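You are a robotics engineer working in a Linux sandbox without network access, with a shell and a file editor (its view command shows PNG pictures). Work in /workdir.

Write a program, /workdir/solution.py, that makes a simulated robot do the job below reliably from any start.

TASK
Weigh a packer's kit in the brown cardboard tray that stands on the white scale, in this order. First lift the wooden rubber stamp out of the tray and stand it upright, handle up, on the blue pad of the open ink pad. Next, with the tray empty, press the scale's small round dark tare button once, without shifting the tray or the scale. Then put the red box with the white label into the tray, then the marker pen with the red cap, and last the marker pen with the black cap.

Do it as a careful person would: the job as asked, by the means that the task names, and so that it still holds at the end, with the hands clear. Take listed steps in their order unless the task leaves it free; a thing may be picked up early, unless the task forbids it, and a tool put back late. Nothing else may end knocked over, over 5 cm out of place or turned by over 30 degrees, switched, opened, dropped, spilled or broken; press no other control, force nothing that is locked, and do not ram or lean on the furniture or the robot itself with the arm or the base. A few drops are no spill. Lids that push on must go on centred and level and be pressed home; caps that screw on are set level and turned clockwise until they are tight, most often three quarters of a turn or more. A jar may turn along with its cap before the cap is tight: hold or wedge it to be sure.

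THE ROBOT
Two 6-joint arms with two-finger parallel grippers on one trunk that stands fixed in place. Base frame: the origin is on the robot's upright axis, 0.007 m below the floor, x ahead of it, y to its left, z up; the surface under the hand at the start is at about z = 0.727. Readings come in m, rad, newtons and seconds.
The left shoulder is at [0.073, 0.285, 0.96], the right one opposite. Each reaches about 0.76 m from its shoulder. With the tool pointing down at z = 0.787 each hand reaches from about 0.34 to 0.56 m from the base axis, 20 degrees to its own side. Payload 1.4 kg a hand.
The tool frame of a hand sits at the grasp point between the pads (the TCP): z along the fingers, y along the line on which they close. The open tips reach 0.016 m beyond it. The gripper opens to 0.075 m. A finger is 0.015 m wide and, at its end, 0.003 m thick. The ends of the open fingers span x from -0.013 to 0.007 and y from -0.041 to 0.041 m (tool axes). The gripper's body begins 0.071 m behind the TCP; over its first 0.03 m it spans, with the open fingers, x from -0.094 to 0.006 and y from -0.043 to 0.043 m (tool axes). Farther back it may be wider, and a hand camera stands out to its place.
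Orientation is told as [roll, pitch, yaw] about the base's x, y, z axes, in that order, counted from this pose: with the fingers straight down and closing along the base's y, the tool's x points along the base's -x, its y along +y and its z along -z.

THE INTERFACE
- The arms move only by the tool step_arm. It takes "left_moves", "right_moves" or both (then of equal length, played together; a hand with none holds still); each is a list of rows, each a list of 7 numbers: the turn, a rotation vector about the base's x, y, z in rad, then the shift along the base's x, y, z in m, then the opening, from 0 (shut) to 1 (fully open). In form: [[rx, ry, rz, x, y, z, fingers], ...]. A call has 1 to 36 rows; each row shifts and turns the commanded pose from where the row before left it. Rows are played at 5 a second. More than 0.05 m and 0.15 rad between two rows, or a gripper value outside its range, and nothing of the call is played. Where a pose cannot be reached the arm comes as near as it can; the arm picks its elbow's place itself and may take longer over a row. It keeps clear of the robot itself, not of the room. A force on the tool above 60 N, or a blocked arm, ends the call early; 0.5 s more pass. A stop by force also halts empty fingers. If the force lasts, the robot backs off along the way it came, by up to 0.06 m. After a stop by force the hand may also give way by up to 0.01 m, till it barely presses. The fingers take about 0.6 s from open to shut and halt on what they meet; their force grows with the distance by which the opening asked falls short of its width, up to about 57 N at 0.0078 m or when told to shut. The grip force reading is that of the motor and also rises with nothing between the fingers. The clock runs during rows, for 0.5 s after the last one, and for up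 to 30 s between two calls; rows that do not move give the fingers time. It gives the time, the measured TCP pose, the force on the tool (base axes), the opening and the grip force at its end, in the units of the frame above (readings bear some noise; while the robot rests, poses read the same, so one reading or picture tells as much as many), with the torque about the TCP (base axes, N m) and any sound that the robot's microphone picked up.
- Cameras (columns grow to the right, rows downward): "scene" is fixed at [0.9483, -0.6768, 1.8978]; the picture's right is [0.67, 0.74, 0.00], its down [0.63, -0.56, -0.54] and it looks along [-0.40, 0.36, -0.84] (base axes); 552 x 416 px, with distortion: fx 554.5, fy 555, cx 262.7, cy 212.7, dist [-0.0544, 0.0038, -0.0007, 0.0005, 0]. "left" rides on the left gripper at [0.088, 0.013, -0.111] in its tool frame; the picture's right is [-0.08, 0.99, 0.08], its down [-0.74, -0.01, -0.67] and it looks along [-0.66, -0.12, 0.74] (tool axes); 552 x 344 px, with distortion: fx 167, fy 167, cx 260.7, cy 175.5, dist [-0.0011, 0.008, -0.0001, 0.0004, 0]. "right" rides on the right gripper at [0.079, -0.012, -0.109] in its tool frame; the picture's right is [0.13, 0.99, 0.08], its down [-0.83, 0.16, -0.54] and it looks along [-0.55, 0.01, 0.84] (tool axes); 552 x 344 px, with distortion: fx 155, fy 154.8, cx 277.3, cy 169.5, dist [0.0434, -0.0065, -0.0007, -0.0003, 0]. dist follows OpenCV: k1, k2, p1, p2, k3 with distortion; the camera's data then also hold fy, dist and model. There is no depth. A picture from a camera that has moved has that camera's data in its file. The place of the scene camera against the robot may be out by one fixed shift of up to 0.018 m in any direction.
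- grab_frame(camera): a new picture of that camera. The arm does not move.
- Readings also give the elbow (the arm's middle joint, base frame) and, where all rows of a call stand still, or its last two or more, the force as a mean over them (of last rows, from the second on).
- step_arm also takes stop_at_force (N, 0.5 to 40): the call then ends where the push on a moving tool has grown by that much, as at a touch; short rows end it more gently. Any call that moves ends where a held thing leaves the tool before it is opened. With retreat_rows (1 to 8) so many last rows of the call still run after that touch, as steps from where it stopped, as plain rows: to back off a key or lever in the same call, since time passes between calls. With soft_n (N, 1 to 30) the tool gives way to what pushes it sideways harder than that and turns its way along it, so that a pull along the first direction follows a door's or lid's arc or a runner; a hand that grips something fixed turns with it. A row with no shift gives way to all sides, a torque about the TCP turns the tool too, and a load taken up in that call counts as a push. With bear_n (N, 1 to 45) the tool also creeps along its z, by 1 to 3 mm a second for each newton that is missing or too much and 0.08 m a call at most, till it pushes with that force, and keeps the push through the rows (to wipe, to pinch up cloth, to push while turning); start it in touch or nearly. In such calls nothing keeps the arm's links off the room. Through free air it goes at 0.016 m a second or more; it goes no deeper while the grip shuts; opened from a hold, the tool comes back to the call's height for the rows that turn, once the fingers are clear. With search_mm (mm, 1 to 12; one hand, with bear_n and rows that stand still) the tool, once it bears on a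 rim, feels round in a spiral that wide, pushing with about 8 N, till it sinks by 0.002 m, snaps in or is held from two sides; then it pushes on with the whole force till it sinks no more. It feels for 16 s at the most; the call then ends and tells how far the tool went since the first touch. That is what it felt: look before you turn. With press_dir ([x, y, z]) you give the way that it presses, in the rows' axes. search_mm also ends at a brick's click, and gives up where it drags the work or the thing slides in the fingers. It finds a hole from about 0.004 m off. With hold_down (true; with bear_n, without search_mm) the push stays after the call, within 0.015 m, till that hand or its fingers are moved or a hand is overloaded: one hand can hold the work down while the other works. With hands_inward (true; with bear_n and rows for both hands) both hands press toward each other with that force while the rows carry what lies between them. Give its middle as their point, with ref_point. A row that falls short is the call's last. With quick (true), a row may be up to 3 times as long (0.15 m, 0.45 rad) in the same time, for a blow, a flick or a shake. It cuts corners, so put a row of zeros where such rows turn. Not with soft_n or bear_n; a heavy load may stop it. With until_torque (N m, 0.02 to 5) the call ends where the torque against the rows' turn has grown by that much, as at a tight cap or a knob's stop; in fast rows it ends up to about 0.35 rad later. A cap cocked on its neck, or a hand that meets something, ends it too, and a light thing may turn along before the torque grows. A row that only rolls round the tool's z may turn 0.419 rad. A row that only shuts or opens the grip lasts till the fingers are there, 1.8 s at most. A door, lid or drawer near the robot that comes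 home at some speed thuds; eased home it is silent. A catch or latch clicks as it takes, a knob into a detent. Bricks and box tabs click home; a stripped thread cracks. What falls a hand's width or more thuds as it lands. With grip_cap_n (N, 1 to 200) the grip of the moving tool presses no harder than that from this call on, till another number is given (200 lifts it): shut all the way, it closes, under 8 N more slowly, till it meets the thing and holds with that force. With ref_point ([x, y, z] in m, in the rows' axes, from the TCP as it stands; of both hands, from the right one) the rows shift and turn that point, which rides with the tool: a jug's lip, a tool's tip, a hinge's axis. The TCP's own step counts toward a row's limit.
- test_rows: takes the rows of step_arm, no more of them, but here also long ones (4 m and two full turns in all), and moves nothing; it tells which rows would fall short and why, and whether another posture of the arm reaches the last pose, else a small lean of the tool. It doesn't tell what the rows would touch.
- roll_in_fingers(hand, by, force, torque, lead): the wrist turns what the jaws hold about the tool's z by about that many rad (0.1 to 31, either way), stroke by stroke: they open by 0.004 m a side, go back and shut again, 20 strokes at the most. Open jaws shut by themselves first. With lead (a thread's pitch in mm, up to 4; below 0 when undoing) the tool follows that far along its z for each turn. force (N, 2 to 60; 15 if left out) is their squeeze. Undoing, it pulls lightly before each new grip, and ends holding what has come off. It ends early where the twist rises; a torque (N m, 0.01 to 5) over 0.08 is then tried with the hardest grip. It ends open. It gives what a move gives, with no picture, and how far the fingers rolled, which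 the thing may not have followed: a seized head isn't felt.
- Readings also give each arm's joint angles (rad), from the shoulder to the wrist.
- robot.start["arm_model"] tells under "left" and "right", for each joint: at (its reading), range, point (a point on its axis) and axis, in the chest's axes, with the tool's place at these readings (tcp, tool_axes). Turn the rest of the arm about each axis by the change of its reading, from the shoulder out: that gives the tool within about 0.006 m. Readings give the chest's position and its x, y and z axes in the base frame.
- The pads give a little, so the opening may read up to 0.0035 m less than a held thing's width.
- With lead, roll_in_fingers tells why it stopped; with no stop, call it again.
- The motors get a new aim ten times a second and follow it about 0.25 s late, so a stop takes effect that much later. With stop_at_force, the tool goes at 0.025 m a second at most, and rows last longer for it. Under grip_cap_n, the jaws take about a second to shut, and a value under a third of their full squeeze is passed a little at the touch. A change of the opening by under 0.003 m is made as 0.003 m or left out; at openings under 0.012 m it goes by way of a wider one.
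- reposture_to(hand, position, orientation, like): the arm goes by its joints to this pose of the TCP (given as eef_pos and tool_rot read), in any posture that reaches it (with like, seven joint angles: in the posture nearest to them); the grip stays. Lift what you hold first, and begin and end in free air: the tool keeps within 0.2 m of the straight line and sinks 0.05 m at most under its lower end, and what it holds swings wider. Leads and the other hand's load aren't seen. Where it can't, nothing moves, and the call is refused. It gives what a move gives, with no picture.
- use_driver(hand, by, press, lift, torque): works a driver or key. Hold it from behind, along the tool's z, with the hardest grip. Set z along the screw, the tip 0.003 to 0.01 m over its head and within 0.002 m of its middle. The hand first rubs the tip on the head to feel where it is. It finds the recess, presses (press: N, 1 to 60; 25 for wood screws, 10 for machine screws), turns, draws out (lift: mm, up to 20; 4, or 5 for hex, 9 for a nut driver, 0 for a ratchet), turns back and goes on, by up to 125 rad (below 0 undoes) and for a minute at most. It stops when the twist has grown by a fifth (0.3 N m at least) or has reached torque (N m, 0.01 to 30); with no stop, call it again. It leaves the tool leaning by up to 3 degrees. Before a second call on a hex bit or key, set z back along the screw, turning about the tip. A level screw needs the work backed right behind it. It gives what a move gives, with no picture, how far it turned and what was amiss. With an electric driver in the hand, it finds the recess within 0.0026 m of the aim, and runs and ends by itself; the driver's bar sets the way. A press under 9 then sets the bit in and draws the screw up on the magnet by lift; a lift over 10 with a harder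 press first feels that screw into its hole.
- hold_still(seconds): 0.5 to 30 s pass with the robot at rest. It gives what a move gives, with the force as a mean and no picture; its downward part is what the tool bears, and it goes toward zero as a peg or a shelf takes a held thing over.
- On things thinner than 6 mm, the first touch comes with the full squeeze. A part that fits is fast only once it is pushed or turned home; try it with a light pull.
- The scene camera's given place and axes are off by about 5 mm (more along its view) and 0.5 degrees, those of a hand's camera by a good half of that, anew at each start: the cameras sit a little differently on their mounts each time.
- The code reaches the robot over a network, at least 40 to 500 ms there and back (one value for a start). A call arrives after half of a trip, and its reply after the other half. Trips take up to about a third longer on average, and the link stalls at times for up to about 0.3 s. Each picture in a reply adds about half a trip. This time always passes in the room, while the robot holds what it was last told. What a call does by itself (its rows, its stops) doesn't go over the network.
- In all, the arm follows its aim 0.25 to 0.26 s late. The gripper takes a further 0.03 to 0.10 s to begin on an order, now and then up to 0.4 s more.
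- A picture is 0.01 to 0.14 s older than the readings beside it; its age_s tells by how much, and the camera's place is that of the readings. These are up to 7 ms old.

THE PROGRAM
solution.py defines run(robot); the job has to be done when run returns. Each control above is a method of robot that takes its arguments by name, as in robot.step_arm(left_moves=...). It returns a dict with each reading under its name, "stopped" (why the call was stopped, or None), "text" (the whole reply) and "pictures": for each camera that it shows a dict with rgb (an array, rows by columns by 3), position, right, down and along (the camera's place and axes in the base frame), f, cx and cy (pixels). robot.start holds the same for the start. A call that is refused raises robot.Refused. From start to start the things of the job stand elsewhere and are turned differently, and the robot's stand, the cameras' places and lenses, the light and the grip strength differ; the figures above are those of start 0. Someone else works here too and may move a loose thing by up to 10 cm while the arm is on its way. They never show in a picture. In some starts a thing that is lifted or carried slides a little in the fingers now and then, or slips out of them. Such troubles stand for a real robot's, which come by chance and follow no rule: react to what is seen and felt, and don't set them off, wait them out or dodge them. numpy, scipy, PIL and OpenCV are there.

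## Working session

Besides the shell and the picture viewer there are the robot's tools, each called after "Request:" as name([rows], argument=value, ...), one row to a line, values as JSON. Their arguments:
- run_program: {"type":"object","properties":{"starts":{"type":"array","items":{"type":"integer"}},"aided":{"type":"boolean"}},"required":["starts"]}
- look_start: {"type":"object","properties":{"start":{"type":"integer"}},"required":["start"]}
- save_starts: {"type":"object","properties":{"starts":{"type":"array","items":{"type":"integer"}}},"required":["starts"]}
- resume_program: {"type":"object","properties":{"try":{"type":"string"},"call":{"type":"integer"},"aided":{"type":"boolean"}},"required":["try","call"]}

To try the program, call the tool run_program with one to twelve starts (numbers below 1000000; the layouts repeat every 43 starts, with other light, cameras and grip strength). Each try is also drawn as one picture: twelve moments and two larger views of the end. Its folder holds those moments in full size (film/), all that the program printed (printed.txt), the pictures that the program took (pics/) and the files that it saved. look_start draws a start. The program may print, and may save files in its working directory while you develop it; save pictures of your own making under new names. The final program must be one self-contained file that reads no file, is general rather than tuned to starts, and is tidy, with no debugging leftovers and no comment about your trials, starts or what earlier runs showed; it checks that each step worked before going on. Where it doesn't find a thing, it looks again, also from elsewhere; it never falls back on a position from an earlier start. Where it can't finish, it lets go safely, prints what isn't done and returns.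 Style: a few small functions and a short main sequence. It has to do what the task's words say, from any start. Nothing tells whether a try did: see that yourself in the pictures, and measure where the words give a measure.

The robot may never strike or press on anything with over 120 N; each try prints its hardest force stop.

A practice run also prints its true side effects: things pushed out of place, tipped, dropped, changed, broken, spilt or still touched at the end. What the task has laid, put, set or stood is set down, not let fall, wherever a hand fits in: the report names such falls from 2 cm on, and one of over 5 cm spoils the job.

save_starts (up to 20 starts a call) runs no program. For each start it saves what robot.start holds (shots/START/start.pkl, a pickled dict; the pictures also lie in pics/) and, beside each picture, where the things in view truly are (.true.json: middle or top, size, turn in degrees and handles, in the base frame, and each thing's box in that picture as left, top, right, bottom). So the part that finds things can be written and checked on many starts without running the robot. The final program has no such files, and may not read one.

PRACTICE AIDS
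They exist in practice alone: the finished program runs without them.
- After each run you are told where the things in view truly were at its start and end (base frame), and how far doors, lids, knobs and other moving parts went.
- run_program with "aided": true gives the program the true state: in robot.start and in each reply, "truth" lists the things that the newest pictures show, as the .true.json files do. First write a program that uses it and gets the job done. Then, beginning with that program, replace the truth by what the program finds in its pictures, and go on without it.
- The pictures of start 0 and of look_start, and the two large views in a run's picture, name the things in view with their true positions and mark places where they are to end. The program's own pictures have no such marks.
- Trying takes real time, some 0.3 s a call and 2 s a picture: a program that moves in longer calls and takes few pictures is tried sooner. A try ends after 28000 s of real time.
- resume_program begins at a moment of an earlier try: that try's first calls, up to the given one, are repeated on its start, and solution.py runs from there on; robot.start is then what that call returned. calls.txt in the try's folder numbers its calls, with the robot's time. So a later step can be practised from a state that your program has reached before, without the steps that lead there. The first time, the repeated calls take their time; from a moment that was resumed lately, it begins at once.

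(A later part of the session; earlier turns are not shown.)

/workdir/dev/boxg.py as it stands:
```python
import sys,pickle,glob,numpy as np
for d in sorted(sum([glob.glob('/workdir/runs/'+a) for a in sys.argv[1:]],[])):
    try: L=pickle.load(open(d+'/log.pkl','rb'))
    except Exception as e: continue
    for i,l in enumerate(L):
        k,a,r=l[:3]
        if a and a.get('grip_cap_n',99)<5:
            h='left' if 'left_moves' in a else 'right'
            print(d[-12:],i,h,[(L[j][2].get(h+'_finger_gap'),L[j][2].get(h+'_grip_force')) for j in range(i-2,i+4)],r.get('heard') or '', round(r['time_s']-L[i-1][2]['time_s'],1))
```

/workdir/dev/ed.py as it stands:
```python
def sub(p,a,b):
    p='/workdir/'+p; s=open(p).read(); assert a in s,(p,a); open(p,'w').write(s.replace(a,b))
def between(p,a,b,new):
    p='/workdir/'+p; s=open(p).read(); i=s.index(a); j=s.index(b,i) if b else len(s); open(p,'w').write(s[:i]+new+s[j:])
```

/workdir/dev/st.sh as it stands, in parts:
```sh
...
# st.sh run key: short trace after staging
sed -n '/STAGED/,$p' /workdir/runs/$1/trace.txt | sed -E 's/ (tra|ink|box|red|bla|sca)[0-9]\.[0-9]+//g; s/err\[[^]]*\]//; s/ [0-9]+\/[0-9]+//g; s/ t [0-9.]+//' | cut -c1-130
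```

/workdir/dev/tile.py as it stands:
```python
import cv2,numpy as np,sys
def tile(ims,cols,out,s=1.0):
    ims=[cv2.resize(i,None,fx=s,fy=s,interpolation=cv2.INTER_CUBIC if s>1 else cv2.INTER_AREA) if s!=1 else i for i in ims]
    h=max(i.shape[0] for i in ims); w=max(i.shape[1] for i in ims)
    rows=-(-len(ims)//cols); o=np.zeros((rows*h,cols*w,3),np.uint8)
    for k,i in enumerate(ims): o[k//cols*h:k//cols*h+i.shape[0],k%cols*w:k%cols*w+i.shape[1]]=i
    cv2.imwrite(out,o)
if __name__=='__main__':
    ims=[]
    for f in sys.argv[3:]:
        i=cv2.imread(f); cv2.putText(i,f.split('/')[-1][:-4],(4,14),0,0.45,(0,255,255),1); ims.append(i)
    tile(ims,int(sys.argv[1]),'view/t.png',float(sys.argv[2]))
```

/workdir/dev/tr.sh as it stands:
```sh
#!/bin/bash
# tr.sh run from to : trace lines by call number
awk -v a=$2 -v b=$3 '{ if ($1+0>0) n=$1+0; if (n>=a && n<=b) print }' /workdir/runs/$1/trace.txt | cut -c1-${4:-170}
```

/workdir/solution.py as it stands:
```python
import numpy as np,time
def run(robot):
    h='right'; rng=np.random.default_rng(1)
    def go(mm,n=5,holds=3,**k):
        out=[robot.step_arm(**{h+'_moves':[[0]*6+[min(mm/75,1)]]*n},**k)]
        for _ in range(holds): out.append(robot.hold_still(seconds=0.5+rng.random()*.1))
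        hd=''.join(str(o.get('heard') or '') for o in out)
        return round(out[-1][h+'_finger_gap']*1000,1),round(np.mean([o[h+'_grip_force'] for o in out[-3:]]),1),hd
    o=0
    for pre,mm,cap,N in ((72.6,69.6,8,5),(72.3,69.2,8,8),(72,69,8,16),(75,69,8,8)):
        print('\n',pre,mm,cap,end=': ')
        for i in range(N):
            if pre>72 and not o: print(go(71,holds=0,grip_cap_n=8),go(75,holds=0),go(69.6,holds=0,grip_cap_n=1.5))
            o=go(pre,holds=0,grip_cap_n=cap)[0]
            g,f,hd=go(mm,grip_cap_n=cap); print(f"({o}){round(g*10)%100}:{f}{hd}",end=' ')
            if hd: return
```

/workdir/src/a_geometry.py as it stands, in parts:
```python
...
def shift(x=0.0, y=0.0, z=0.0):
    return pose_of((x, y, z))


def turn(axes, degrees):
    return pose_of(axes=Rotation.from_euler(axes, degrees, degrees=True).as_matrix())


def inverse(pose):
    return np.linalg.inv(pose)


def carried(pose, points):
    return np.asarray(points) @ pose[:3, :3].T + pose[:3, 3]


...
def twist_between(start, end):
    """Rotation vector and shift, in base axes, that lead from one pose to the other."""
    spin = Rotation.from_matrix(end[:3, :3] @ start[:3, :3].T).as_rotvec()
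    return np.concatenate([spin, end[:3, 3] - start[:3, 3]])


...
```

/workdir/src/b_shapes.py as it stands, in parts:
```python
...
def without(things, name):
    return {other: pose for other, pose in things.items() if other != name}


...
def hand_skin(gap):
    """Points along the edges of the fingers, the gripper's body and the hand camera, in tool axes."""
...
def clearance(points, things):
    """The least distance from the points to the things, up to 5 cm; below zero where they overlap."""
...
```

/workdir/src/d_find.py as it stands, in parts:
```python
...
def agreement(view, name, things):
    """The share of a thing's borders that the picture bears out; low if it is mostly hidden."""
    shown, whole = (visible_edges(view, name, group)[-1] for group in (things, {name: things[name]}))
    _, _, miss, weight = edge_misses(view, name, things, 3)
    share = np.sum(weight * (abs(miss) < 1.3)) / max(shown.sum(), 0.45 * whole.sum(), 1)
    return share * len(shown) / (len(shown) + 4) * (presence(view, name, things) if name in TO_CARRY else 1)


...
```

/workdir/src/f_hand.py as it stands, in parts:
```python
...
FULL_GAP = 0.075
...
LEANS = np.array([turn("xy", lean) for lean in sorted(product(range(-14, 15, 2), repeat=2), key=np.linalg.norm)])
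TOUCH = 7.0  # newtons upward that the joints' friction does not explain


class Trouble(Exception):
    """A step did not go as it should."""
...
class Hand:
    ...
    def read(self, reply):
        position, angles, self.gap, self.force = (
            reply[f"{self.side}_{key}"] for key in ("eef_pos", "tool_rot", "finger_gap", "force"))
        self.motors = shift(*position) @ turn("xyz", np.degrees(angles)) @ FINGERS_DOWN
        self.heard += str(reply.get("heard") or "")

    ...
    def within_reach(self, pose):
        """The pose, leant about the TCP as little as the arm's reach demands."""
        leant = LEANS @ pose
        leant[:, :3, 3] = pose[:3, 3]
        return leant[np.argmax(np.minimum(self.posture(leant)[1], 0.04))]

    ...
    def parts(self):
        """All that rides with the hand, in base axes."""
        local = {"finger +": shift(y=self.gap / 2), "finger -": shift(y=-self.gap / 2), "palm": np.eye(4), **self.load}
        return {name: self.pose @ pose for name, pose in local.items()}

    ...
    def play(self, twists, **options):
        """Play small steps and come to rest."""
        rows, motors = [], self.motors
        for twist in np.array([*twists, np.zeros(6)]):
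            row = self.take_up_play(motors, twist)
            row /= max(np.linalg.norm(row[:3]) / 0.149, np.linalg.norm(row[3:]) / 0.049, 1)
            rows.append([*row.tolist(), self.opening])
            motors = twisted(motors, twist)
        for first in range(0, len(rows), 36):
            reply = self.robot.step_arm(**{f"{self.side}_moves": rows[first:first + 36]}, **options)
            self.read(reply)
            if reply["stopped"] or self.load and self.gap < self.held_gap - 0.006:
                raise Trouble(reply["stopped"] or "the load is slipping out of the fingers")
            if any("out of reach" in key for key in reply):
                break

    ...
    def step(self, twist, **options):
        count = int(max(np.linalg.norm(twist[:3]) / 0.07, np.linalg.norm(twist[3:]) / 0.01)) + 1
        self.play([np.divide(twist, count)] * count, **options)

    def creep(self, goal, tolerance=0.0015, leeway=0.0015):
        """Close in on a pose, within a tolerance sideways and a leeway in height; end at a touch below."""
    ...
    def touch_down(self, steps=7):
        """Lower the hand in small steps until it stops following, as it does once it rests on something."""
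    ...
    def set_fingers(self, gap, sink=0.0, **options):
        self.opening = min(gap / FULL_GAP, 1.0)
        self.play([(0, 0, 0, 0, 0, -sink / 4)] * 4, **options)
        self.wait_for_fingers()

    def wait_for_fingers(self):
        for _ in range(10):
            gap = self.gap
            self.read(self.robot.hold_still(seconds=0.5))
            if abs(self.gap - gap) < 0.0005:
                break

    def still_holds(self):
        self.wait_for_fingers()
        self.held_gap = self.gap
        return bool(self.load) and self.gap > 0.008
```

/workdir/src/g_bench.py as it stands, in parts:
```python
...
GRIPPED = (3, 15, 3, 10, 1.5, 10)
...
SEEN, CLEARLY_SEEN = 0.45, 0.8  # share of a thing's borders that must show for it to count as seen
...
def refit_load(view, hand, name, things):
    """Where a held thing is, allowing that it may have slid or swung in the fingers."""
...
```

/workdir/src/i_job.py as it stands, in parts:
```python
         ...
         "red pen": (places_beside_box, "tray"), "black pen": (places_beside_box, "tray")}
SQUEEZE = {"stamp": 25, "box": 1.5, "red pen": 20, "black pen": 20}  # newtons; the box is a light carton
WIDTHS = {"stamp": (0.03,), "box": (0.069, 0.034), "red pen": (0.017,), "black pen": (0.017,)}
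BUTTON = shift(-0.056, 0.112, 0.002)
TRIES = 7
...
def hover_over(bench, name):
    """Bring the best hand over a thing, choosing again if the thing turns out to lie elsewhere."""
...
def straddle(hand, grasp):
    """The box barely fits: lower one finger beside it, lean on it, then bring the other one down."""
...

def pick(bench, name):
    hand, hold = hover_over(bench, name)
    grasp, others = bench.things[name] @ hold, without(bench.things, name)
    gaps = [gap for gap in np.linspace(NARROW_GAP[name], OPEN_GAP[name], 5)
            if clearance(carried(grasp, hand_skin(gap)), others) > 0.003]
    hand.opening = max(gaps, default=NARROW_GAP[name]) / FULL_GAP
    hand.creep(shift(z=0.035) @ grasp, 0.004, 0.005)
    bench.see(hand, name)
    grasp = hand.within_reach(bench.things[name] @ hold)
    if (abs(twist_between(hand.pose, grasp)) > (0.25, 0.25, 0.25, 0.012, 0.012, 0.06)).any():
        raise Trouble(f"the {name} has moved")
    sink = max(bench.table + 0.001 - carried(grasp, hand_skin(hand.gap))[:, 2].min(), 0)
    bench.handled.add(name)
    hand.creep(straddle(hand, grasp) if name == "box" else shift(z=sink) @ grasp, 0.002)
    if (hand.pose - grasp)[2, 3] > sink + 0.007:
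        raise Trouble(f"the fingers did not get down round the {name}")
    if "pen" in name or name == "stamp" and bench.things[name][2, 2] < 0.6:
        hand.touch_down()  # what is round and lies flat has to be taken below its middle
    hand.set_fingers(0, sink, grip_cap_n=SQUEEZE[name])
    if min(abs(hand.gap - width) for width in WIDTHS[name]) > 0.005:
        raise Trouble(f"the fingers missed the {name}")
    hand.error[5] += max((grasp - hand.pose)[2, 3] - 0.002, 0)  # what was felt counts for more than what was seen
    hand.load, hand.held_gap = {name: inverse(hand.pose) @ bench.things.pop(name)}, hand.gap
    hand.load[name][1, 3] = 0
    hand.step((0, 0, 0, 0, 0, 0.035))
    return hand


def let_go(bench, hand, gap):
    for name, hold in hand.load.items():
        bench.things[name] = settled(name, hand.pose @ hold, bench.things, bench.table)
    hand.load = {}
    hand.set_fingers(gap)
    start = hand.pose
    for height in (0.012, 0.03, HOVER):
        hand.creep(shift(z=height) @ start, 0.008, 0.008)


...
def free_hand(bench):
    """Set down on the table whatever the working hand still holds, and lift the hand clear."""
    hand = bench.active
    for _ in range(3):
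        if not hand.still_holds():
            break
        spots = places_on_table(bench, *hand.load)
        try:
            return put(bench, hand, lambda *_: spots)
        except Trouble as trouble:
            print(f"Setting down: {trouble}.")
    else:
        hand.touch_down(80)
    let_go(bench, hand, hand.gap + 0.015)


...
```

```bash
cd /workdir; python - <<'E'
import pickle,glob,numpy as np
for d in sorted(glob.glob('runs/034*')+glob.glob('runs/030*')+glob.glob('runs/029*')):
    L=pickle.load(open(d+'/log.pkl','rb')); out=[]
    for h in ('left','right'):
        op=1;cap=200;cur=[]
        for k,a,r in (l[:3] for l in L):
            if a and h+'_moves' in a:
                op=a[h+'_moves'][-1][-1]; cap=a.get('grip_cap_n',cap)
            if h+'_finger_gap' not in r: continue
            if op==0 and cap!=10 and r[h+'_finger_gap']>0.008: cur.append(r[h+'_grip_force'])
            elif cur: out.append(min(cur[2:],default=-1)); cur=[]
    print(d[5:].replace('_start',':'),out,end='; ')
E
echo; dev/tr.sh 034_start98 60 260 175 | grep -v -e crept -e fingers | sed -E 's/ (ink|red|bla|sca|sta)[0-9]\.[0-9]+//g'
```

```text
029:1 [21.8, 18.2, 2.3, 18.2]; 029:11 [22.3, 2.6, 16.4, 16.1, 16.1]; 029:14 [23.9, 4.9, 16.2, 17.1]; 029:17 [27.7, 2.7, 15.1, 15.2]; 029:18 [16.6, 22.6, 5.4, 16.1]; 029:20 [25.6, 18.5, 4.8, 17.6]; 029:21 [16.8, 23.9, 2.1, 16.0]; 029:22 [16.7, 23.4, 5.5, 16.4]; 029:23 [15.7, 22.4, 5.1, 15.7]; 029:4 [15.5, 22.4, 2.4, 15.9]; 029:7 [23.6, 16.8, 5.5, 16.0]; 029:9 [23.3, 3.2, 15.7, 15.5]; 030:24 [25.6, 18.0, 0.9, 1.1, 16.9]; 030:25 [25.0, 19.2, 1.1, 18.9]; 030:26 [26.4, 2.5, 19.2, 19.2]; 030:27 [26.8, 2.2, 19.2, 19.4]; 030:29 [21.9, 15.9, 5.1, 15.6]; 030:31 [22.8, 0.1, 2.8, 17.3, 15.9, 16.1]; 030:32 [22.2, 15.5, 3.8, 16.0]; 030:37 [23.7, 16.3,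 3.2, 16.5]; 030:38 [22.6, 4.6, 15.9, 15.7]; 030:39 [25.6, 18.7, 2.2, 18.3]; 030:40 [22.3, 4.3, 16.0, 15.7]; 030:41 [22.6, 5.4, 15.7, 16.0]; 034:100 [23.1, 5.3, 16.4, 15.8]; 034:116 [25.8, 18.3, 4.8, 16.8]; 034:128 [22.8, 0.9, 15.5, 16.8]; 034:86 [16.5, 22.6, 5.1, 16.4]; 034:88 [26.4, 15.9, 1.9, 18.9]; 034:89 [20.7, 5.7, 5.7, 6.0, 3.4, 5.9, 5.2, 5.2]; 034:91 [25.6, 19.1, 3.0, 18.6]; 034:92 [21.4, 15.5, 3.6, 15.4]; 034:94 [22.1, 16.1, 5.1, 15.3]; 034:96 [23.3, 16.0, 3.5, 16.5]; 034:98 [18.6, 25.3, 4.7, 2.9, 5.2, 3.7, 19.0]; 034:99 [15.2, 22.5, 3.9, 16.6, 15.6]; 
63 PLAN box ('right', '(0 -1 22|90 20 -180)', array([-10.,   0.,  21.,  89.]))
67 look right box True 0/1 tra0.88 box0.98 (383 -344 743|167 0 -0) err[0.8 0.7 -1.3 -11.8 2.8 -0.2]
70 look right box True 0/1 tra0.84 box0.98 (384 -343 743|167 0 -0) err[0.7 0.8 -1.4 -10.6 2.9 -0.1]
81 look right tray True 0/1 tra0.93 box0.61 (530 -63 744|74 0 0) err[-0.8 1.5 -1.3 -9.7 4.0 -2.4] (10 -2 14|90 -8 -165)
83 look right tray True 0/1 tra0.96 box0.50 (530 -64 744|74 0 0) err[-0.6 1.5 -1.5 -8.1 2.2 -1.9] (9 -5 9|96 -7 -174)
Another go is needed: the box cannot be set down as it is held.
86 look right tray True 0/1 tra0.86 box0.93 (529 -62 744|73 0 0) err[-0.5 0.1 -1.8 -12.5 5.0 0.5] (10 -0 19|90 -1 -160)
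89 look right tray True 4/5 tra0.60 box0.91 (528 -64 744|74 0 0) err[0.1 1.0 -1.3 -11.3 4.6 0.2] (10 -0 19|90 -1 -160)
92 look right tray False 0/5 0/2 tra0.43 box0.95 (528 -64 744|74 0 0) err[-0.1 1.0 -1.7 -11.5 3.4 0.6] (10 -0 19|90 -1 -160)
96 look right tray True 4/5 tra0.47 box0.96 (529 -61 744|75 0 0) err[-0.4 1.1 -1.7 -12.4 3.3 0.3] (10 -0 19|90 -1 -160)
107 look right box True 0/1 tra0.95 box0.98 (466 -243 743|150 0 -0) err[0.3 1.0 -1.4 -11.3 4.9 -1.7]
107 PLAN box ('right', '(0 -1 22|90 20 -180)', array([ 6., 12., 16., 54.]))
109 look right box True 0/1 tra0.94 box0.98 (465 -243 743|150 0 -0) err[0.3 0.9 -1.6 -11.4 3.2 -1.4]
112 look right box True 0/1 tra0.94 box0.98 (466 -242 743|150 0 -0) err[0.2 0.9 -1.7 -10.7 3.5 -1.1]
123 look right tray True 0/1 tra0.94 box0.61 (530 -64 744|74 0 0) err[-0.5 1.5 -1.6 -8.3 1.3 -1.8] (12 -2 16|90 -6 -164)
127 look right tray True 0/1 tra0.94 box0.56 (530 -64 744|74 0 0) err[-0.7 1.6 -1.6 -8.7 0.6 -3.3] (12 -0 20|90 -1 -160)
129 look right tray True 0/1 tra0.96 box0.61 (531 -66 744|74 0 0) err[-0.6 1.6 -1.1 -8.6 2.9 -3.0] (11 -4 11|95 -9 -172)
Another go is needed: the box cannot be set down as it is held.
132 look right tray False 3/5 0/2 tra0.23 box0.97 (531 -66 744|74 0 0) err[-0.7 1.3 -1.8 -11.1 6.4 3.9] (12 -0 20|90 -1 -160)
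135 look right tray True 2/5 tra0.64 box0.97 (529 -64 744|74 0 0) err[0.0 1.2 -1.5 -11.1 5.0 0.8] (12 0 20|90 -1 -160)
137 look right tray True 0/5 tra0.46 box0.97 (530 -62 744|74 0 0) err[-0.2 1.0 -2.0 -11.6 3.1 1.2] (12 0 20|90 -1 -160)
140 look right tray True 0/5 tra0.48 box0.96 (531 -61 744|73 0 0) err[-0.1 0.9 -2.0 -11.5 2.5 0.6] (12 -0 20|90 -1 -160)
152 look right box True 0/1 tra0.94 box0.98 (458 -239 743|150 0 -0) err[0.3 0.9 -1.8 -10.8 4.9 -1.5]
152 PLAN box ('right', '(0 -1 22|90 20 -180)', array([ 6., 13., 16., 54.]))
154 look right box True 0/1 tra0.95 box0.97 (457 -239 743|150 0 -0) err[0.3 0.8 -1.9 -11.2 3.4 -1.5]
157 look right box True 0/1 tra0.95 box0.98 (458 -239 743|150 0 -0) err[0.2 0.9 -1.8 -10.2 3.8 -0.8]
170 look right tray True 0/1 tra0.94 box0.64 (531 -65 744|74 0 0) err[-0.5 1.7 -1.7 -7.4 0.7 -2.3] (10 -2 13|91 -6 -164)
172 look right tray True 0/1 tra0.95 box0.60 (531 -64 744|74 0 0) err[-0.6 1.4 -1.7 -7.6 1.1 -2.4] (9 -4 8|96 -9 -172)
Another go is needed: the box cannot be set down as it is held.
175 look right tray False 0/5 0/2 tra0.18 box0.96 (531 -64 744|74 0 0) err[-0.8 1.1 -1.9 -11.4 6.8 3.7] (10 0 18|90 -1 -160)
180 look right tray True 0/5 tra0.61 box0.95 (530 -63 744|73 0 0) err[0.2 1.3 -1.9 -11.6 2.3 -0.0] (10 0 18|90 -1 -160)
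182 look right tray True 4/5 1/2 tra0.47 box0.96 (536 -56 744|73 -0 0) err[0.8 0.2 -2.2 -12.8 2.7 -0.2] (10 0 18|90 -1 -160)
185 look right tray False 3/5 0/2 tra0.41 box0.96 (536 -56 744|73 -0 0) err[0.5 0.3 -2.2 -12.4 3.9 -0.8] (10 0 18|90 -1 -160)
196 look right box True 0/1 tra0.95 box0.98 (464 -236 743|150 -0 -0) err[0.3 0.9 -2.4 -10.5 7.0 -1.6]
196 PLAN box ('right', '(0 -1 22|90 20 -180)', array([ 6., 12., 16., 54.]))
198 look right box True 0/1 tra0.95 box0.98 (464 -237 743|150 -0 -0) err[0.3 0.9 -2.0 -11.1 8.3 -1.4]
201 look right box True 0/1 tra0.95 box0.98 (464 -237 743|150 0 -0) err[0.2 0.9 -2.1 -10.4 7.4 -0.9]
212 look right tray True 0/1 tra0.94 box0.62 (532 -64 744|74 0 0) err[-0.7 1.8 -1.4 -6.9 3.3 -2.7] (10 -2 14|92 -9 -166)
216 look right tray True 0/1 tra0.95 box0.46 (532 -64 744|74 0 0) err[-0.7 1.6 -1.5 -6.3 2.3 -2.3] (10 0 19|91 -1 -160)
218 look right tray True 0/1 tra0.96 box0.59 (531 -63 744|73 0 0) err[-0.5 1.2 -1.4 -9.8 3.3 -2.8] (10 0 20|91 -1 -160)
221 look right tray True 0/1 tra0.94 box0.64 (532 -63 744|73 0 0) err[-0.5 1.2 -1.4 -8.6 2.8 -2.3] (10 0 19|91 -1 -160)
230 look right box True 1/5 1/5 tra0.92 box0.78 (517 -58 767|163 -0 0) err[-0.8 1.2 -1.7 -8.8 3.4 -3.0]
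230 PLAN red pen ('right', '(2 -1 10|3 30 -173)', array([ 6., 31., -6.,  1.]))
232 look right red pen True 0/1 tra0.85 (613 -254 735|-176 -0 -0) err[0.5 0.5 -1.4 -9.8 8.0 -2.0]
235 look right red pen True 0/1 tra0.90 (610 -254 735|-177 -0 -0) err[0.9 0.3 -1.6 -10.6 7.1 -3.2]
246 look right tray True 0/1 tra0.80 box0.86 (529 -60 744|73 0 0) err[-0.7 0.9 -2.0 -11.2 3.6 -1.4] (4 0 11|-0 30 174)
249 look right tray True 1/5 tra0.79 box0.85 (530 -61 744|73 0 0) err[-0.5 1.1 -1.8 -10.4 3.8 -3.6] (5 0 10|-0 31 174)
252 look right tray True 3/5 tra0.78 box0.82 (530 -61 744|74 0 0) err[-0.5 1.1 -1.7 -10.6 5.0 -3.3] (5 0 10|-0 31 175)
254 look right tray True 4/5 tra0.64 box0.83 (530 -60 744|73 0 0) err[-0.5 1.3 -1.5 -10.6 6.8 -3.3] (5 0 10|-0 31 175)
```

```bash
cd /workdir; export OMP_NUM_THREADS=1 OPENBLAS_NUM_THREADS=1; python dev/replay.py 034_start98 81 83 >/dev/null
```

```text
(no output)
```

View /workdir/view/t.png

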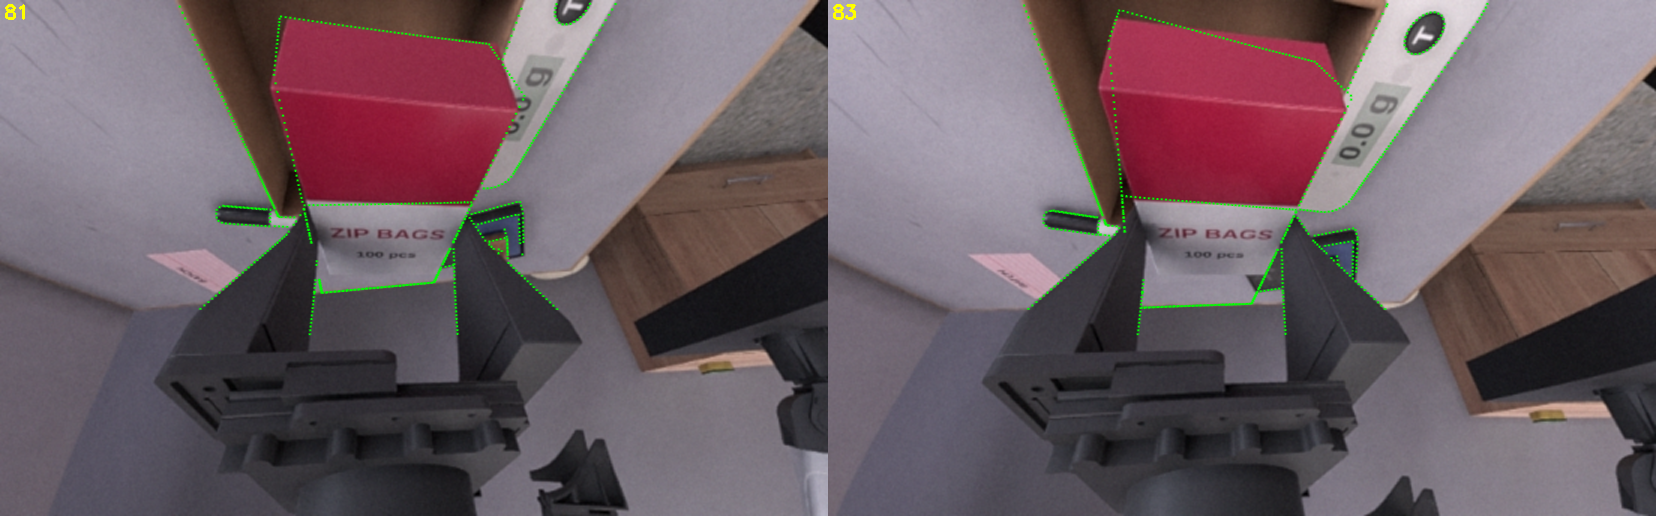

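```bash
cd /workdir/dev; cat > /tmp/e.py <<'E'
from ed import *
between('src/g_bench.py','def refit_load','class Bench','''def refit_load(view, hand, name, things):
    """Where a held thing is, allowing that it may have slid or swung in the fingers."""
    believed, group = hand.parts()[name], [([name], hand.pose, GRIPPED)]
    steady = fit(view, {**things, name: believed}, group, (4, 3, 2))[0]
    choices = [(SEEN, believed), (agreement(view, name, steady) + 0.05, steady[name]),
               (agreement(view, name, things), things[name])]
    doubtful = max(score for score, _ in choices) < 0.65
    for swing, slide in product(range(-80, 81, 20), (0, -0.012, 0.012)) if doubtful else ():
        guess = hand.pose @ turn("y", swing) @ shift(slide, 0, 0.003) @ hand.load[name]
        moved = fit(view, {**things, name: guess}, group, (16, 10, 6, 4, 3, 2))[0]
        if clearance(carried(hand.pose, hand_skin(0)), {name: moved[name]}) < -0.002:  # still between the fingers
            choices.append((agreement(view, name, moved) - 0.1, moved[name]))
    return max(choices, key=lambda choice: choice[0])[1]


''')
E
PYTHONPATH=. python /tmp/e.py; cd ..; export OMP_NUM_THREADS=1 OPENBLAS_NUM_THREADS=1; python dev/replay.py 034_start98 new 81 83 | tail -4 | cut -c1-200; for s in 128 86 88 91 92 94 96 99 100 116; do echo $s; grep -E 'look .* tray .*box.*\) err.*\] \(' runs/034_start$s/trace.txt | head -4 | sed -E 's/.*(box[0-9.]+).*\] /\1 /' | tr '\n' ' '; done
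```

```text
78   fingers 0.0697 5.6 F [0.1, 0.9, 2.0] t 196.0
81 look right tray True 0/1 tra0.93 ink0.71 bla0.87 sca0.95 box0.61 (529 -63 744|74 0 0) err[-0.8 1.5 -1.4 -9.8 3.9 -2.4] (10 -0 19|90 -1 -160)
91 look right tray True 0/1 tra0.96 ink0.69 bla0.89 sca0.96 box0.51 (530 -64 744|74 0 0) err[-0.6 1.6 -1.7 -8.0 2.1 -1.9] (10 -0 18|89 -2 -160)
calls 91 robot time 205.4 cpu 66
128
box0.66 (-1 0 25|90 0 179) box0.76 (-1 1 25|90 -0 179) box0.76 (-1 0 26|90 -0 179) box0.66 (-1 0 27|90 -1 179) 86
box0.97 (0 -0 18|-90 1 -180) box0.97 (0 -0 18|-90 1 -180) box0.97 (0 0 18|-90 1 -180) box0.90 (0 0 18|-90 0 -180) 88
box0.96 (2 0 20|-90 0 -180) box0.97 (2 0 20|-90 0 -180) box0.97 (1 0 21|-90 0 -179) box0.92 (1 0 21|-90 0 -179) 91
box0.74 (1 0 25|90 -1 179) box0.76 (1 0 25|90 -1 179) box0.78 (1 0 25|90 -1 179) box0.73 (1 1 25|90 -0 179) 92
box0.66 (-2 1 20|90 0 180) box0.73 (-2 1 20|90 1 180) box0.78 (-2 1 20|90 0 180) box0.80 (-2 0 20|90 0 180) 94
box0.95 (9 0 24|-90 -0 163) box0.93 (9 0 24|-90 -0 163) box0.93 (9 1 23|-90 -0 163) box0.83 (9 0 23|-90 -0 163) 96
box0.96 (11 0 19|-90 1 145) box0.95 (11 0 19|-90 1 145) box0.87 (11 0 19|-90 1 145) box0.85 (11 0 19|-90 1 145) 99
box0.89 (1 1 25|-90 -0 -178) box0.90 (1 1 25|-90 -0 -178) box0.84 (1 0 26|-90 -0 -177) box0.76 (1 1 25|-90 -0 -178) 100
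box0.84 (-2 0 19|-90 -0 -180) box0.92 (-2 0 19|-90 -0 -180) box0.77 (-2 -0 19|-90 -0 -180) box0.68 (-2 -0 19|-90 -0 -180) 116
box0.98 (8 0 20|-90 0 145) box0.98 (8 0 20|-90 0 145) box0.96 (7 1 20|-90 -0 145) box0.96 (7 1 20|-90 -0 145) 
```

```bash
cd /workdir/dev; cat > /tmp/e.py <<'E'
from ed import *
sub('src/f_hand.py','''TOUCH = 7.0  # newtons upward that the joints' friction does not explain
''','''TOUCH = 7.0  # newtons upward that the joints' friction does not explain
LIGHT_GRIP = 0.75  # newtons of grip force that empty fingers do not show
''')
sub('src/f_hand.py','''        position, angles, self.gap, self.force = (
            reply[f"{self.side}_{key}"] for key in ("eef_pos", "tool_rot", "finger_gap", "force"))''','''        position, angles, self.gap, self.force, self.squeeze = (
            reply[f"{self.side}_{key}"] for key in ("eef_pos", "tool_rot", "finger_gap", "force", "grip_force"))''')
sub('src/f_hand.py','''self.load and self.gap < self.held_gap - 0.006:''','''self.load and self.is_losing_load():''')
between('src/f_hand.py','    def still_holds',None,'''    def is_gripping(self):
        squeezes = []
        for _ in range(4):
            self.wait_for_fingers()
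            squeezes.append(self.squeeze)
        self.held_gap = self.gap
        return self.gap > 0.008 and np.mean(squeezes) > LIGHT_GRIP

    def is_losing_load(self):
        return self.gap < self.held_gap - 0.006 or self.squeeze < LIGHT_GRIP and not self.is_gripping()
''')
sub('src/i_job.py','''SQUEEZE = {"stamp": 25, "box": 1.5, "red pen": 20, "black pen": 20}  # newtons; the box is a light carton
WIDTHS = {"stamp": (0.03,), "box": (0.069, 0.034), "red pen": (0.017,), "black pen": (0.017,)}
''','''SQUEEZE = {"stamp": 25, "box": 1.5, "red pen": 20, "black pen": 20}  # newtons; the box is a light carton
WIDTH = {"stamp": 0.03, "red pen": 0.017, "black pen": 0.017}
''')
between('src/i_job.py','def pick(','def let_go','''def close_gently(hand, width):
    """The jaws shut in steps: ask for so little that one step lands lightly on the box and none follows."""
    for go in range(10):
        hand.set_fingers(width + 0.0005 - 0.00004 * go ** 2, grip_cap_n=SQUEEZE["box"])
        if hand.is_gripping() and hand.gap < width + 0.0002:
            hand.opening = (hand.gap + 0.0003) / FULL_GAP
            return
        hand.set_fingers(width + 0.005)
    raise Trouble("the fingers missed the box")


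def close_firmly(hand, name, sink):
    hand.set_fingers(0, sink, grip_cap_n=SQUEEZE[name])
    if abs(hand.gap - WIDTH[name]) > 0.005:
        raise Trouble(f"the fingers missed the {name}")


def line_up(bench, name):
    """Bring open fingers just over a thing and take a last look; gives the hand and its pose for the grasp."""
    hand, hold = hover_over(bench, name)
    grasp, others = bench.things[name] @ hold, without(bench.things, name)
    gaps = [gap for gap in np.linspace(NARROW_GAP[name], OPEN_GAP[name], 5)
            if clearance(carried(grasp, hand_skin(gap)), others) > 0.003]
    hand.opening = max(gaps, default=NARROW_GAP[name]) / FULL_GAP
    hand.creep(shift(z=0.035) @ grasp, 0.004, 0.005)
    bench.see(hand, name)
    grasp = hand.within_reach(bench.things[name] @ hold)
    if (abs(twist_between(hand.pose, grasp)) > (0.25, 0.25, 0.25, 0.012, 0.012, 0.06)).any():
        raise Trouble(f"the {name} has moved")
    return hand, grasp


def pick(bench, name):
    hand, grasp = line_up(bench, name)
    sink = max(bench.table + 0.001 - carried(grasp, hand_skin(hand.gap))[:, 2].min(), 0)
    bench.handled.add(name)
    hand.creep(straddle(hand, grasp) if name == "box" else shift(z=sink) @ grasp, 0.002)
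    if (hand.pose - grasp)[2, 3] > sink + 0.007:
        raise Trouble(f"the fingers did not get down round the {name}")
    if "pen" in name or name == "stamp" and bench.things[name][2, 2] < 0.6:
        hand.touch_down()  # what is round and lies flat has to be taken below its middle
    if name == "box":
        close_gently(hand, 0.07 if abs(bench.things[name][2, 2]) > 0.7 else 0.035)
    else:
        close_firmly(hand, name, sink)
    hand.error[5] += max((grasp - hand.pose)[2, 3] - 0.002, 0)  # what was felt counts for more than what was seen
    hand.load, hand.held_gap = {name: inverse(hand.pose) @ bench.things.pop(name)}, hand.gap
    hand.load[name][1, 3] = 0
    hand.step((0, 0, 0, 0, 0, 0.035))
    return hand


''')
sub('src/i_job.py','if not hand.still_holds():','if not (hand.is_gripping() and hand.load):')
E
PYTHONPATH=. python /tmp/e.py; cd ..; dev/build.sh
dev/tr.sh 034_start88 125 160 175 | sed -E 's/ (ink|red|sca|sta|box)[0-9]\.[0-9]+//g'
```

```text
125 look left black pen True 3/5 1/2 bla0.64 (434 265 736|-140 0 -0) err[-4.6 -1.9 -0.3 -4.2 -0.3 17.7]
129   crept [0.0 -0.3 0.2 0.9 -0.1 -7.2] F [-0.2, 1.3, 9.0]
Another go is needed: the fingers did not get down round the black pen.
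132   fingers 0.0563 0.0 F [0.2, 2.4, 10.3] t 297.6
137 look left black pen True 3/5 1/2 bla0.70 (433 265 736|-141 0 -0) err[-5.8 -2.7 -0.6 -6.1 3.4 17.0]
137 PLAN black pen ('left', '(-4 0 10|-0 10 180)', array([-6.,  4., 13., 45.]))
139   fingers 0.0748 0.0 F [-0.7, 0.7, -1.0] t 315.8
141 look left black pen True 3/4 bla0.92 (434 264 736|-139 -0 -0) err[-4.5 -4.1 -0.9 -6.5 3.9 12.7]
144 look left black pen True 0/1 bla0.93 (435 267 736|-138 -0 -0) err[-4.4 -4.9 -0.8 -5.2 2.2 12.6]
152   crept [0.1 -0.1 0.1 0.2 0.0 -1.8] F [-2.0, -0.4, 8.2]
154   fingers 0.0162 16.5 F [-1.1, -0.6, 5.7] t 342.9
158 look left tray True 0/1 tra0.96 bla0.65 (328 7 745|100 -0 -0) err[-2.3 -2.2 -0.7 -15.2 -5.0 10.0] (8 -0 8|-0 11 178)
160 look left tray True 0/1 tra0.93 bla0.47 (328 7 745|100 -0 -0) err[-2.0 -2.2 -0.8 -15.0 -4.8 10.8] (8 -0 8|-0 11 179)
```

Request:
run_program(starts=[89,31,24,98,2])

```text
start 89: the program ran to its end; ended at 395 s after 204 calls; force stops 0; side effects: none; picture: runs/047_start89/film.png
truly, at the start (base frame, m): rubber stamp middle [0.383, 0.04, 0.772], turned 98.0 degrees; ink pad top [0.305, 0.244, 0.725], turned -13.0 degrees; packing scale tare button middle [0.28, -0.031, 0.73], slid to -0.0 (shut 0.0, open 0.002); sealed box of zip bags middle [0.366, -0.219, 0.728], turned 136.0 degrees; packing tray middle [0.383, 0.04, 0.754], turned 98.0 degrees; marker pen middle [0.574, -0.187, 0.72], turned 158.0 degrees; marker pen middle [0.488, 0.357, 0.72], turned -15.0 degrees; packing scale middle [0.357, 0.036, 0.72], turned -82.0 degrees; ink pad middle [0.313, 0.279, 0.719], turned -13.0 degrees
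truly, at the end (base frame, m): rubber stamp middle [0.305, 0.244, 0.764], turned 167.0 degrees; ink pad top [0.305, 0.244, 0.725], turned -13.0 degrees; packing scale tare button middle [0.28, -0.031, 0.73], slid to -0.0 (shut 0.0, open 0.002); sealed box of zip bags middle [0.365, 0.036, 0.75], turned -171.0 degrees; packing tray middle [0.381, 0.039, 0.754], turned 98.0 degrees; marker pen middle [0.421, 0.042, 0.741], turned -82.0 degrees; marker pen middle [0.42, 0.045, 0.759], turned -82.0 degrees; ink pad middle [0.313, 0.279, 0.719], turned -13.0 degrees
truly, parts that move: packing scale tare button slides from 0 (shut) to 2 (open) mm: -0 at the start, -0 to 0.9 on the way, -0 at the end
Another go is needed: the red pen has moved.
Done.
calls 204 robot time 388.1 cpu 116

start 31: the program ran to its end; ended at 375 s after 185 calls; force stops 0; side effects: none; picture: runs/047_start31/film.png
truly, at the start (base frame, m): rubber stamp middle [0.406, -0.078, 0.778], turned 88.0 degrees; ink pad top [0.361, 0.205, 0.731], turned 115.0 degrees; packing scale tare button middle [0.292, -0.129, 0.736], slid to -0.0 (shut 0.0, open 0.002); sealed box of zip bags middle [0.421, -0.266, 0.735], turned -126.0 degrees; packing tray middle [0.406, -0.078, 0.76], turned 88.0 degrees; marker pen middle [0.619, -0.38, 0.726], turned 177.0 degrees; marker pen middle [0.544, -0.03, 0.726], turned -77.0 degrees; ink pad middle [0.328, 0.19, 0.725], turned 115.0 degrees; packing scale middle [0.38, -0.077, 0.726], turned -92.0 degrees
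truly, at the end (base frame, m): rubber stamp middle [0.364, 0.204, 0.77], turned 115.0 degrees; ink pad top [0.361, 0.205, 0.731], turned 115.0 degrees; packing scale tare button middle [0.292, -0.129, 0.736], slid to -0.0 (shut 0.0, open 0.002); sealed box of zip bags middle [0.392, -0.078, 0.757], turned -2.0 degrees; packing tray middle [0.41, -0.078, 0.76], turned 88.0 degrees; marker pen middle [0.455, -0.082, 0.747], turned -89.0 degrees; marker pen middle [0.436, -0.079, 0.747], turned -90.0 degrees; ink pad middle [0.328, 0.19, 0.725], turned 115.0 degrees; wooden bench dog middle [0.63, -0.529, 0.74], turned 95.0 degrees; packing scale middle [0.38, -0.077, 0.726], turned -92.0 degrees
truly, parts that move: packing scale tare button slides from 0 (shut) to 2 (open) mm: -0 at the start, -0 to 1.5 on the way, -0 at the end
The black pen was let go inside the tray and shows nowhere else, so it lies hidden there.
Done.
calls 185 robot time 341.8 cpu 138

start 24: the program ran to its end; ended at 378 s after 196 calls; force stops 0; side effects: none; picture: runs/047_start24/film.png
truly, at the start (base frame, m): rubber stamp middle [0.442, 0.004, 0.774], turned 79.0 degrees; ink pad top [0.362, 0.199, 0.727], turned -39.0 degrees; packing scale tare button middle [0.321, -0.029, 0.732], slid to -0.0 (shut 0.0, open 0.002); sealed box of zip bags middle [0.337, -0.288, 0.73], turned -160.0 degrees; packing tray middle [0.442, 0.004, 0.756], turned 79.0 degrees; marker pen middle [0.569, -0.276, 0.722], turned -47.0 degrees; marker pen middle [0.66, 0.099, 0.722], turned -52.0 degrees; ink pad middle [0.384, 0.227, 0.721], turned -39.0 degrees; packing scale middle [0.416, 0.009, 0.722], turned -101.0 degrees
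truly, at the end (base frame, m): rubber stamp middle [0.361, 0.202, 0.766], turned -38.0 degrees; ink pad top [0.362, 0.199, 0.727], turned -39.0 degrees; packing scale tare button middle [0.321, -0.029, 0.732], slid to -0.0 (shut 0.0, open 0.002); sealed box of zip bags middle [0.423, 0.004, 0.752], turned -12.0 degrees; packing tray middle [0.437, 0.002, 0.756], turned 78.0 degrees; marker pen middle [0.49, -0.006, 0.743], turned 79.0 degrees; marker pen middle [0.466, -0.006, 0.744], turned -101.0 degrees; ink pad middle [0.384, 0.227, 0.721], turned -39.0 degrees; wooden bench dog middle [0.558, -0.644, 0.736], turned 84.0 degrees
truly, parts that move: packing scale tare button slides from 0 (shut) to 2 (open) mm: -0 at the start, -0 to 1 on the way, -0 at the end
Another go is needed: the box has moved.
Done.
calls 196 robot time 371.5 cpu 111

start 98: the program ran to its end; ended at 418 s after 200 calls; force stops 0; side effects: marker pen was let fall 3 cm into its place; picture: runs/047_start98/film.png
truly, at the start (base frame, m): rubber stamp middle [0.539, -0.07, 0.787], turned 74.0 degrees; ink pad top [0.431, 0.156, 0.74], turned -80.0 degrees; packing scale tare button middle [0.416, -0.091, 0.745], slid to -0.0 (shut 0.0, open 0.002); sealed box of zip bags middle [0.394, -0.347, 0.744], turned 167.0 degrees; packing tray middle [0.539, -0.07, 0.769], turned 74.0 degrees; marker pen middle [0.622, -0.259, 0.735], turned -176.0 degrees; marker pen middle [0.662, 0.055, 0.735], turned -21.0 degrees; ink pad middle [0.467, 0.163, 0.734], turned -80.0 degrees; packing scale middle [0.514, -0.063, 0.735], turned -106.0 degrees
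truly, at the end (base frame, m): rubber stamp middle [0.433, 0.159, 0.779], turned 98.0 degrees; ink pad top [0.431, 0.156, 0.74], turned -80.0 degrees; packing scale tare button middle [0.416, -0.091, 0.745], slid to -0.0 (shut 0.0, open 0.002); sealed box of zip bags middle [0.513, -0.057, 0.766], turned 164.0 degrees; packing tray middle [0.529, -0.062, 0.769], turned 73.0 degrees; marker pen middle [0.559, -0.067, 0.757], turned -107.0 degrees; marker pen middle [0.579, -0.08, 0.758], turned -108.0 degrees; ink pad middle [0.467, 0.163, 0.734], turned -80.0 degrees; wooden bench dog middle [0.611, -0.633, 0.749], turned 86.0 degrees
truly, parts that move: packing scale tare button slides from 0 (shut) to 2 (open) mm: -0 at the start, -0 to 0.9 on the way, -0 at the end
Done.
calls 200 robot time 412.6 cpu 131

start 2: the program ran to its end; ended at 382 s after 174 calls; force stops 0; side effects: none; picture: runs/047_start2/film.png
truly, at the start (base frame, m): rubber stamp middle [0.34, 0.005, 0.779], turned 101.0 degrees; ink pad top [0.285, 0.239, 0.732], turned 90.0 degrees; packing scale tare button middle [0.24, -0.07, 0.737], slid to -0.0 (shut 0.0, open 0.002); sealed box of zip bags middle [0.326, -0.212, 0.736], turned -92.0 degrees; packing tray middle [0.34, 0.005, 0.761], turned 101.0 degrees; marker pen middle [0.645, -0.18, 0.727], turned -100.0 degrees; marker pen middle [0.438, 0.267, 0.727], turned -138.0 degrees; packing scale middle [0.315, 0.0, 0.727], turned -79.0 degrees; ink pad middle [0.249, 0.239, 0.726], turned 90.0 degrees
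truly, at the end (base frame, m): rubber stamp middle [0.289, 0.237, 0.771], turned 89.0 degrees; ink pad top [0.285, 0.239, 0.732], turned 90.0 degrees; packing scale tare button middle [0.24, -0.07, 0.737], slid to -0.0 (shut 0.0, open 0.002); sealed box of zip bags middle [0.324, -0.001, 0.758], turned 11.0 degrees; packing tray middle [0.34, 0.005, 0.761], turned 101.0 degrees; marker pen middle [0.381, 0.009, 0.75], turned -80.0 degrees; marker pen middle [0.382, 0.011, 0.767], turned 98.0 degrees; ink pad middle [0.249, 0.239, 0.726], turned 90.0 degrees; wooden bench dog middle [0.673, -0.537, 0.741], turned 96.0 degrees
truly, parts that move: packing scale tare button slides from 0 (shut) to 2 (open) mm: -0 at the start, -0 to 1.1 on the way, -0 at the end
Done.
calls 174 robot time 364.4 cpu 108
```

```bash
cd /workdir; python dev/boxg.py '047*'; dev/tr.sh 047_start98 78 200 185 | sed -E 's/ (ink|sca|sta)[0-9]\.[0-9]+//g; s/ t [0-9.]+//'
```

```text
s/047_start2 67 right [(0.0751, 0.0), (0.0751, 0.0), (0.0709, 0.1), (0.0709, 0.4), (0.0709, 0.1), (0.0709, 0.4)]  2.0
s/047_start2 75 right [(0.0751, 0.1), (0.0751, 0.1), (0.0695, 2.1), (0.0695, 1.6), (0.0695, 1.4), (0.0693, 2.2)]  1.9
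/047_start24 88 right [(0.075, 0.0), (0.075, 0.1), (0.0695, 1.2), (0.0695, 1.7), (0.0695, 1.9), (0.0695, 0.4)]  1.6
/047_start31 68 right [(0.0749, 0.2), (0.0749, 0.6), (0.071, 0.6), (0.071, 0.8), (0.071, 0.5), (0.071, 0.6)]  1.7
/047_start31 76 right [(0.075, 0.1), (0.075, 0.5), (0.071, 0.5), (0.071, 0.3), (0.071, 0.4), (0.071, 0.5)]  1.8
/047_start31 84 right [(0.075, 0.0), (0.075, 0.0), (0.0697, 4.1), (0.0697, 3.7), (0.0697, 4.2), (0.0697, 3.7)]  1.8
/047_start89 76 right [(0.0744, 0.2), (0.0744, 0.1), (0.0704, 0.5), (0.0704, 0.1), (0.0704, 0.1), (0.0704, 0.1)]  1.9
/047_start89 84 right [(0.0744, 0.2), (0.0744, 0.0), (0.0704, 0.1), (0.0704, 0.1), (0.0704, 0.0), (0.0704, 0.0)]  1.8
/047_start89 92 right [(0.0744, 0.2), (0.0744, 0.1), (0.0692, 3.3), (0.0692, 3.8), (0.0692, 3.6), (0.0692, 3.7)]  1.8
/047_start98 75 right [(0.0747, 0.1), (0.0747, 0.4), (0.0707, 0.1), (0.0707, 0.4), (0.0707, 0.1), (0.0707, 0.6)]  1.8
/047_start98 83 right [(0.0749, 0.4), (0.0749, 0.2), (0.0707, 0.0), (0.0707, 0.1), (0.0707, 0.2), (0.0707, 0.3)]  1.9
/047_start98 91 right [(0.0749, 0.0), (0.0749, 0.0), (0.0697, 4.3), (0.0697, 4.0), (0.0697, 4.1), (0.0697, 4.0)]  1.9
82   fingers 0.0749 0.2 F [0.4, 0.1, 1.8]
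84   fingers 0.0707 0.1 F [-1.0, -0.7, 1.6]
90   fingers 0.0749 0.0 F [-0.8, -1.2, 0.6]
92   fingers 0.0697 4.0 F [-0.9, -0.8, 1.0]
99 look right tray True 0/1 tra0.94 bla0.88 box0.63 (530 -64 744|74 0 0) err[-0.5 1.6 -1.3 -10.2 3.6 -2.6] (9 -0 19|90 -0 -161)
101 look right tray True 0/1 tra0.95 bla0.86 box0.65 (530 -64 744|74 0 0) err[-0.6 1.6 -1.2 -10.1 3.3 -2.6] (9 -0 19|90 -0 -161)
104 look right tray True 0/1 tra0.91 bla0.33 box0.56 (530 -63 744|74 0 0) err[-0.6 1.4 -1.2 -10.2 3.0 -2.1] (9 0 19|90 -0 -160)
107 look right tray True 0/1 tra0.81 box0.74 (530 -62 744|74 0 0) err[-0.8 1.3 -1.3 -10.1 2.7 -3.4] (9 0 19|90 -0 -160)
110   crept [0.1 -0.1 0.1 0.4 0.9 0.1] F [-8.3, -4.1, -0.7]
112   fingers 0.0745 0.1 F [0.8, 0.5, 0.1]
116 look right box True 1/5 1/5 tra0.92 bla0.85 box0.76 (515 -59 767|163 0 0) err[-0.7 1.2 -1.6 -10.2 2.5 -2.7]
116 PLAN red pen ('right', '(2 -1 10|3 30 -173)', array([ 6., 31., -5.,  2.]))
118 look right red pen True 0/1 tra0.85 red0.85 bla0.91 (611 -254 735|-176 0 -0) err[0.5 0.4 -1.3 -11.8 8.0 -1.5]
122 look right red pen True 0/1 tra0.90 red0.81 (610 -254 735|-177 0 -0) err[0.8 0.3 -1.6 -12.8 6.5 -2.5]
125   crept [0.2 0.1 -0.2 -0.8 -0.9 -0.2] F [3.3, -0.6, 0.1]
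129   fingers 0.0158 20.0 F [-3.5, -0.8, 2.6]
132 look right tray True 0/1 tra0.81 bla0.88 box0.84 red0.90 (528 -61 744|73 0 0) err[-0.7 1.0 -1.9 -12.8 3.1 -1.6] (6 0 9|-0 30 174)
135 look right tray True 2/5 tra0.79 bla0.89 box0.85 red0.72 (528 -61 744|73 0 0) err[-0.6 1.1 -1.6 -13.0 4.8 -3.4] (7 0 9|-0 31 174)
138 look right tray True 4/5 tra0.78 bla0.87 box0.81 red0.71 (527 -61 744|73 0 0) err[-0.5 0.9 -1.8 -13.6 5.4 -2.4] (7 0 9|-0 31 174)
140 look right tray True 4/5 tra0.64 bla0.88 box0.81 red0.71 (528 -61 744|73 0 0) err[-0.4 1.3 -1.7 -13.4 5.7 -2.9] (7 0 9|-0 31 174)
142   crept [-0.0 0.2 -0.0 -0.8 -0.9 -0.7] F [0.3, 0.3, 1.4]
144   fingers 0.0229 0.1 F [-3.0, -0.8, 1.1]
148 look right red pen True 0/1 tra0.76 bla0.88 box0.84 red0.89 (568 -73 758|-107 1 0) err[-0.6 1.2 -1.9 -13.1 3.2 -3.6]
148 PLAN black pen ('left', '(-6 -2 10|169 43 164)', array([-27.,  48.,  14.,  -5.]))
151 look left black pen True 0/1 tra0.97 bla0.88 (654 65 735|-22 0 0) err[2.3 2.9 -0.5 -8.2 16.3 -10.8]
154 look left black pen True 0/1 tra0.83 bla0.88 (649 66 735|-20 0 0) err[1.1 2.1 0.9 -9.3 16.1 -12.8]
162   crept [-0.1 -0.1 -0.0 -0.9 -1.0 1.1] F [3.8, -2.3, -0.3]
167   fingers 0.0158 19.6 F [-5.9, 3.2, 3.7]
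   ! 169 {'left hand out of reach, approached as far as the arm can': 'row 26 (row 26: the arm is stretched; short by 0.008 m and 0.07 rad)'}
171 look left tray True 1/5 tra0.79 box0.85 red0.90 bla0.85 (527 -64 744|73 0 0) err[2.2 2.8 0.1 -10.9 21.4 -13.6] (5 -0 9|-179 -44 168)
173 look left tray True 0/1 tra0.93 box0.87 red0.88 bla0.76 (527 -64 744|73 0 0) err[2.2 2.8 -0.2 -9.4 20.8 -13.7] (5 -0 9|-179 -44 169)
176 look left tray True 2/5 tra0.76 box0.83 red0.89 bla0.72 (527 -64 744|73 0 0) err[2.5 3.1 -0.3 -9.3 18.7 -13.3] (5 0 9|-180 -44 170)
178 look left tray True 2/5 tra0.71 box0.84 red0.19 bla0.66 (527 -63 744|73 0 0) err[2.8 2.7 -0.7 -10.6 16.1 -11.8] (5 0 9|-180 -44 171)
185   crept [-0.0 -0.0 0.1 -0.5 0.5 -0.4] F [-3.2, 2.4, 3.8]
187   fingers 0.023 0.0 F [-2.5, 2.0, 4.6]
194 look left black pen True 5/6 tra0.77 box0.80 red0.80 bla0.80 (576 -77 759|-108 0 -0) err[2.2 3.1 0.0 -3.8 15.6 -14.4]
197 look None stamp True 4/5 0/4 tra0.90 box0.92 red0.51 (433 166 785|99 0 0) None
198 look None box True 0/1 tra0.89 box0.92 red0.51 (508 -53 767|164 0 0) None
199 look None red pen True 0/5 0/2 tra0.90 box0.91 red0.51 (552 -66 756|-107 1 0) None
200 look None black pen False 3/15 2/10 tra0.89 box0.92 red0.51 bla0.18 (576 -77 759|-108 0 -0) None
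Done.
calls 200 robot time 412.6 cpu 131
```

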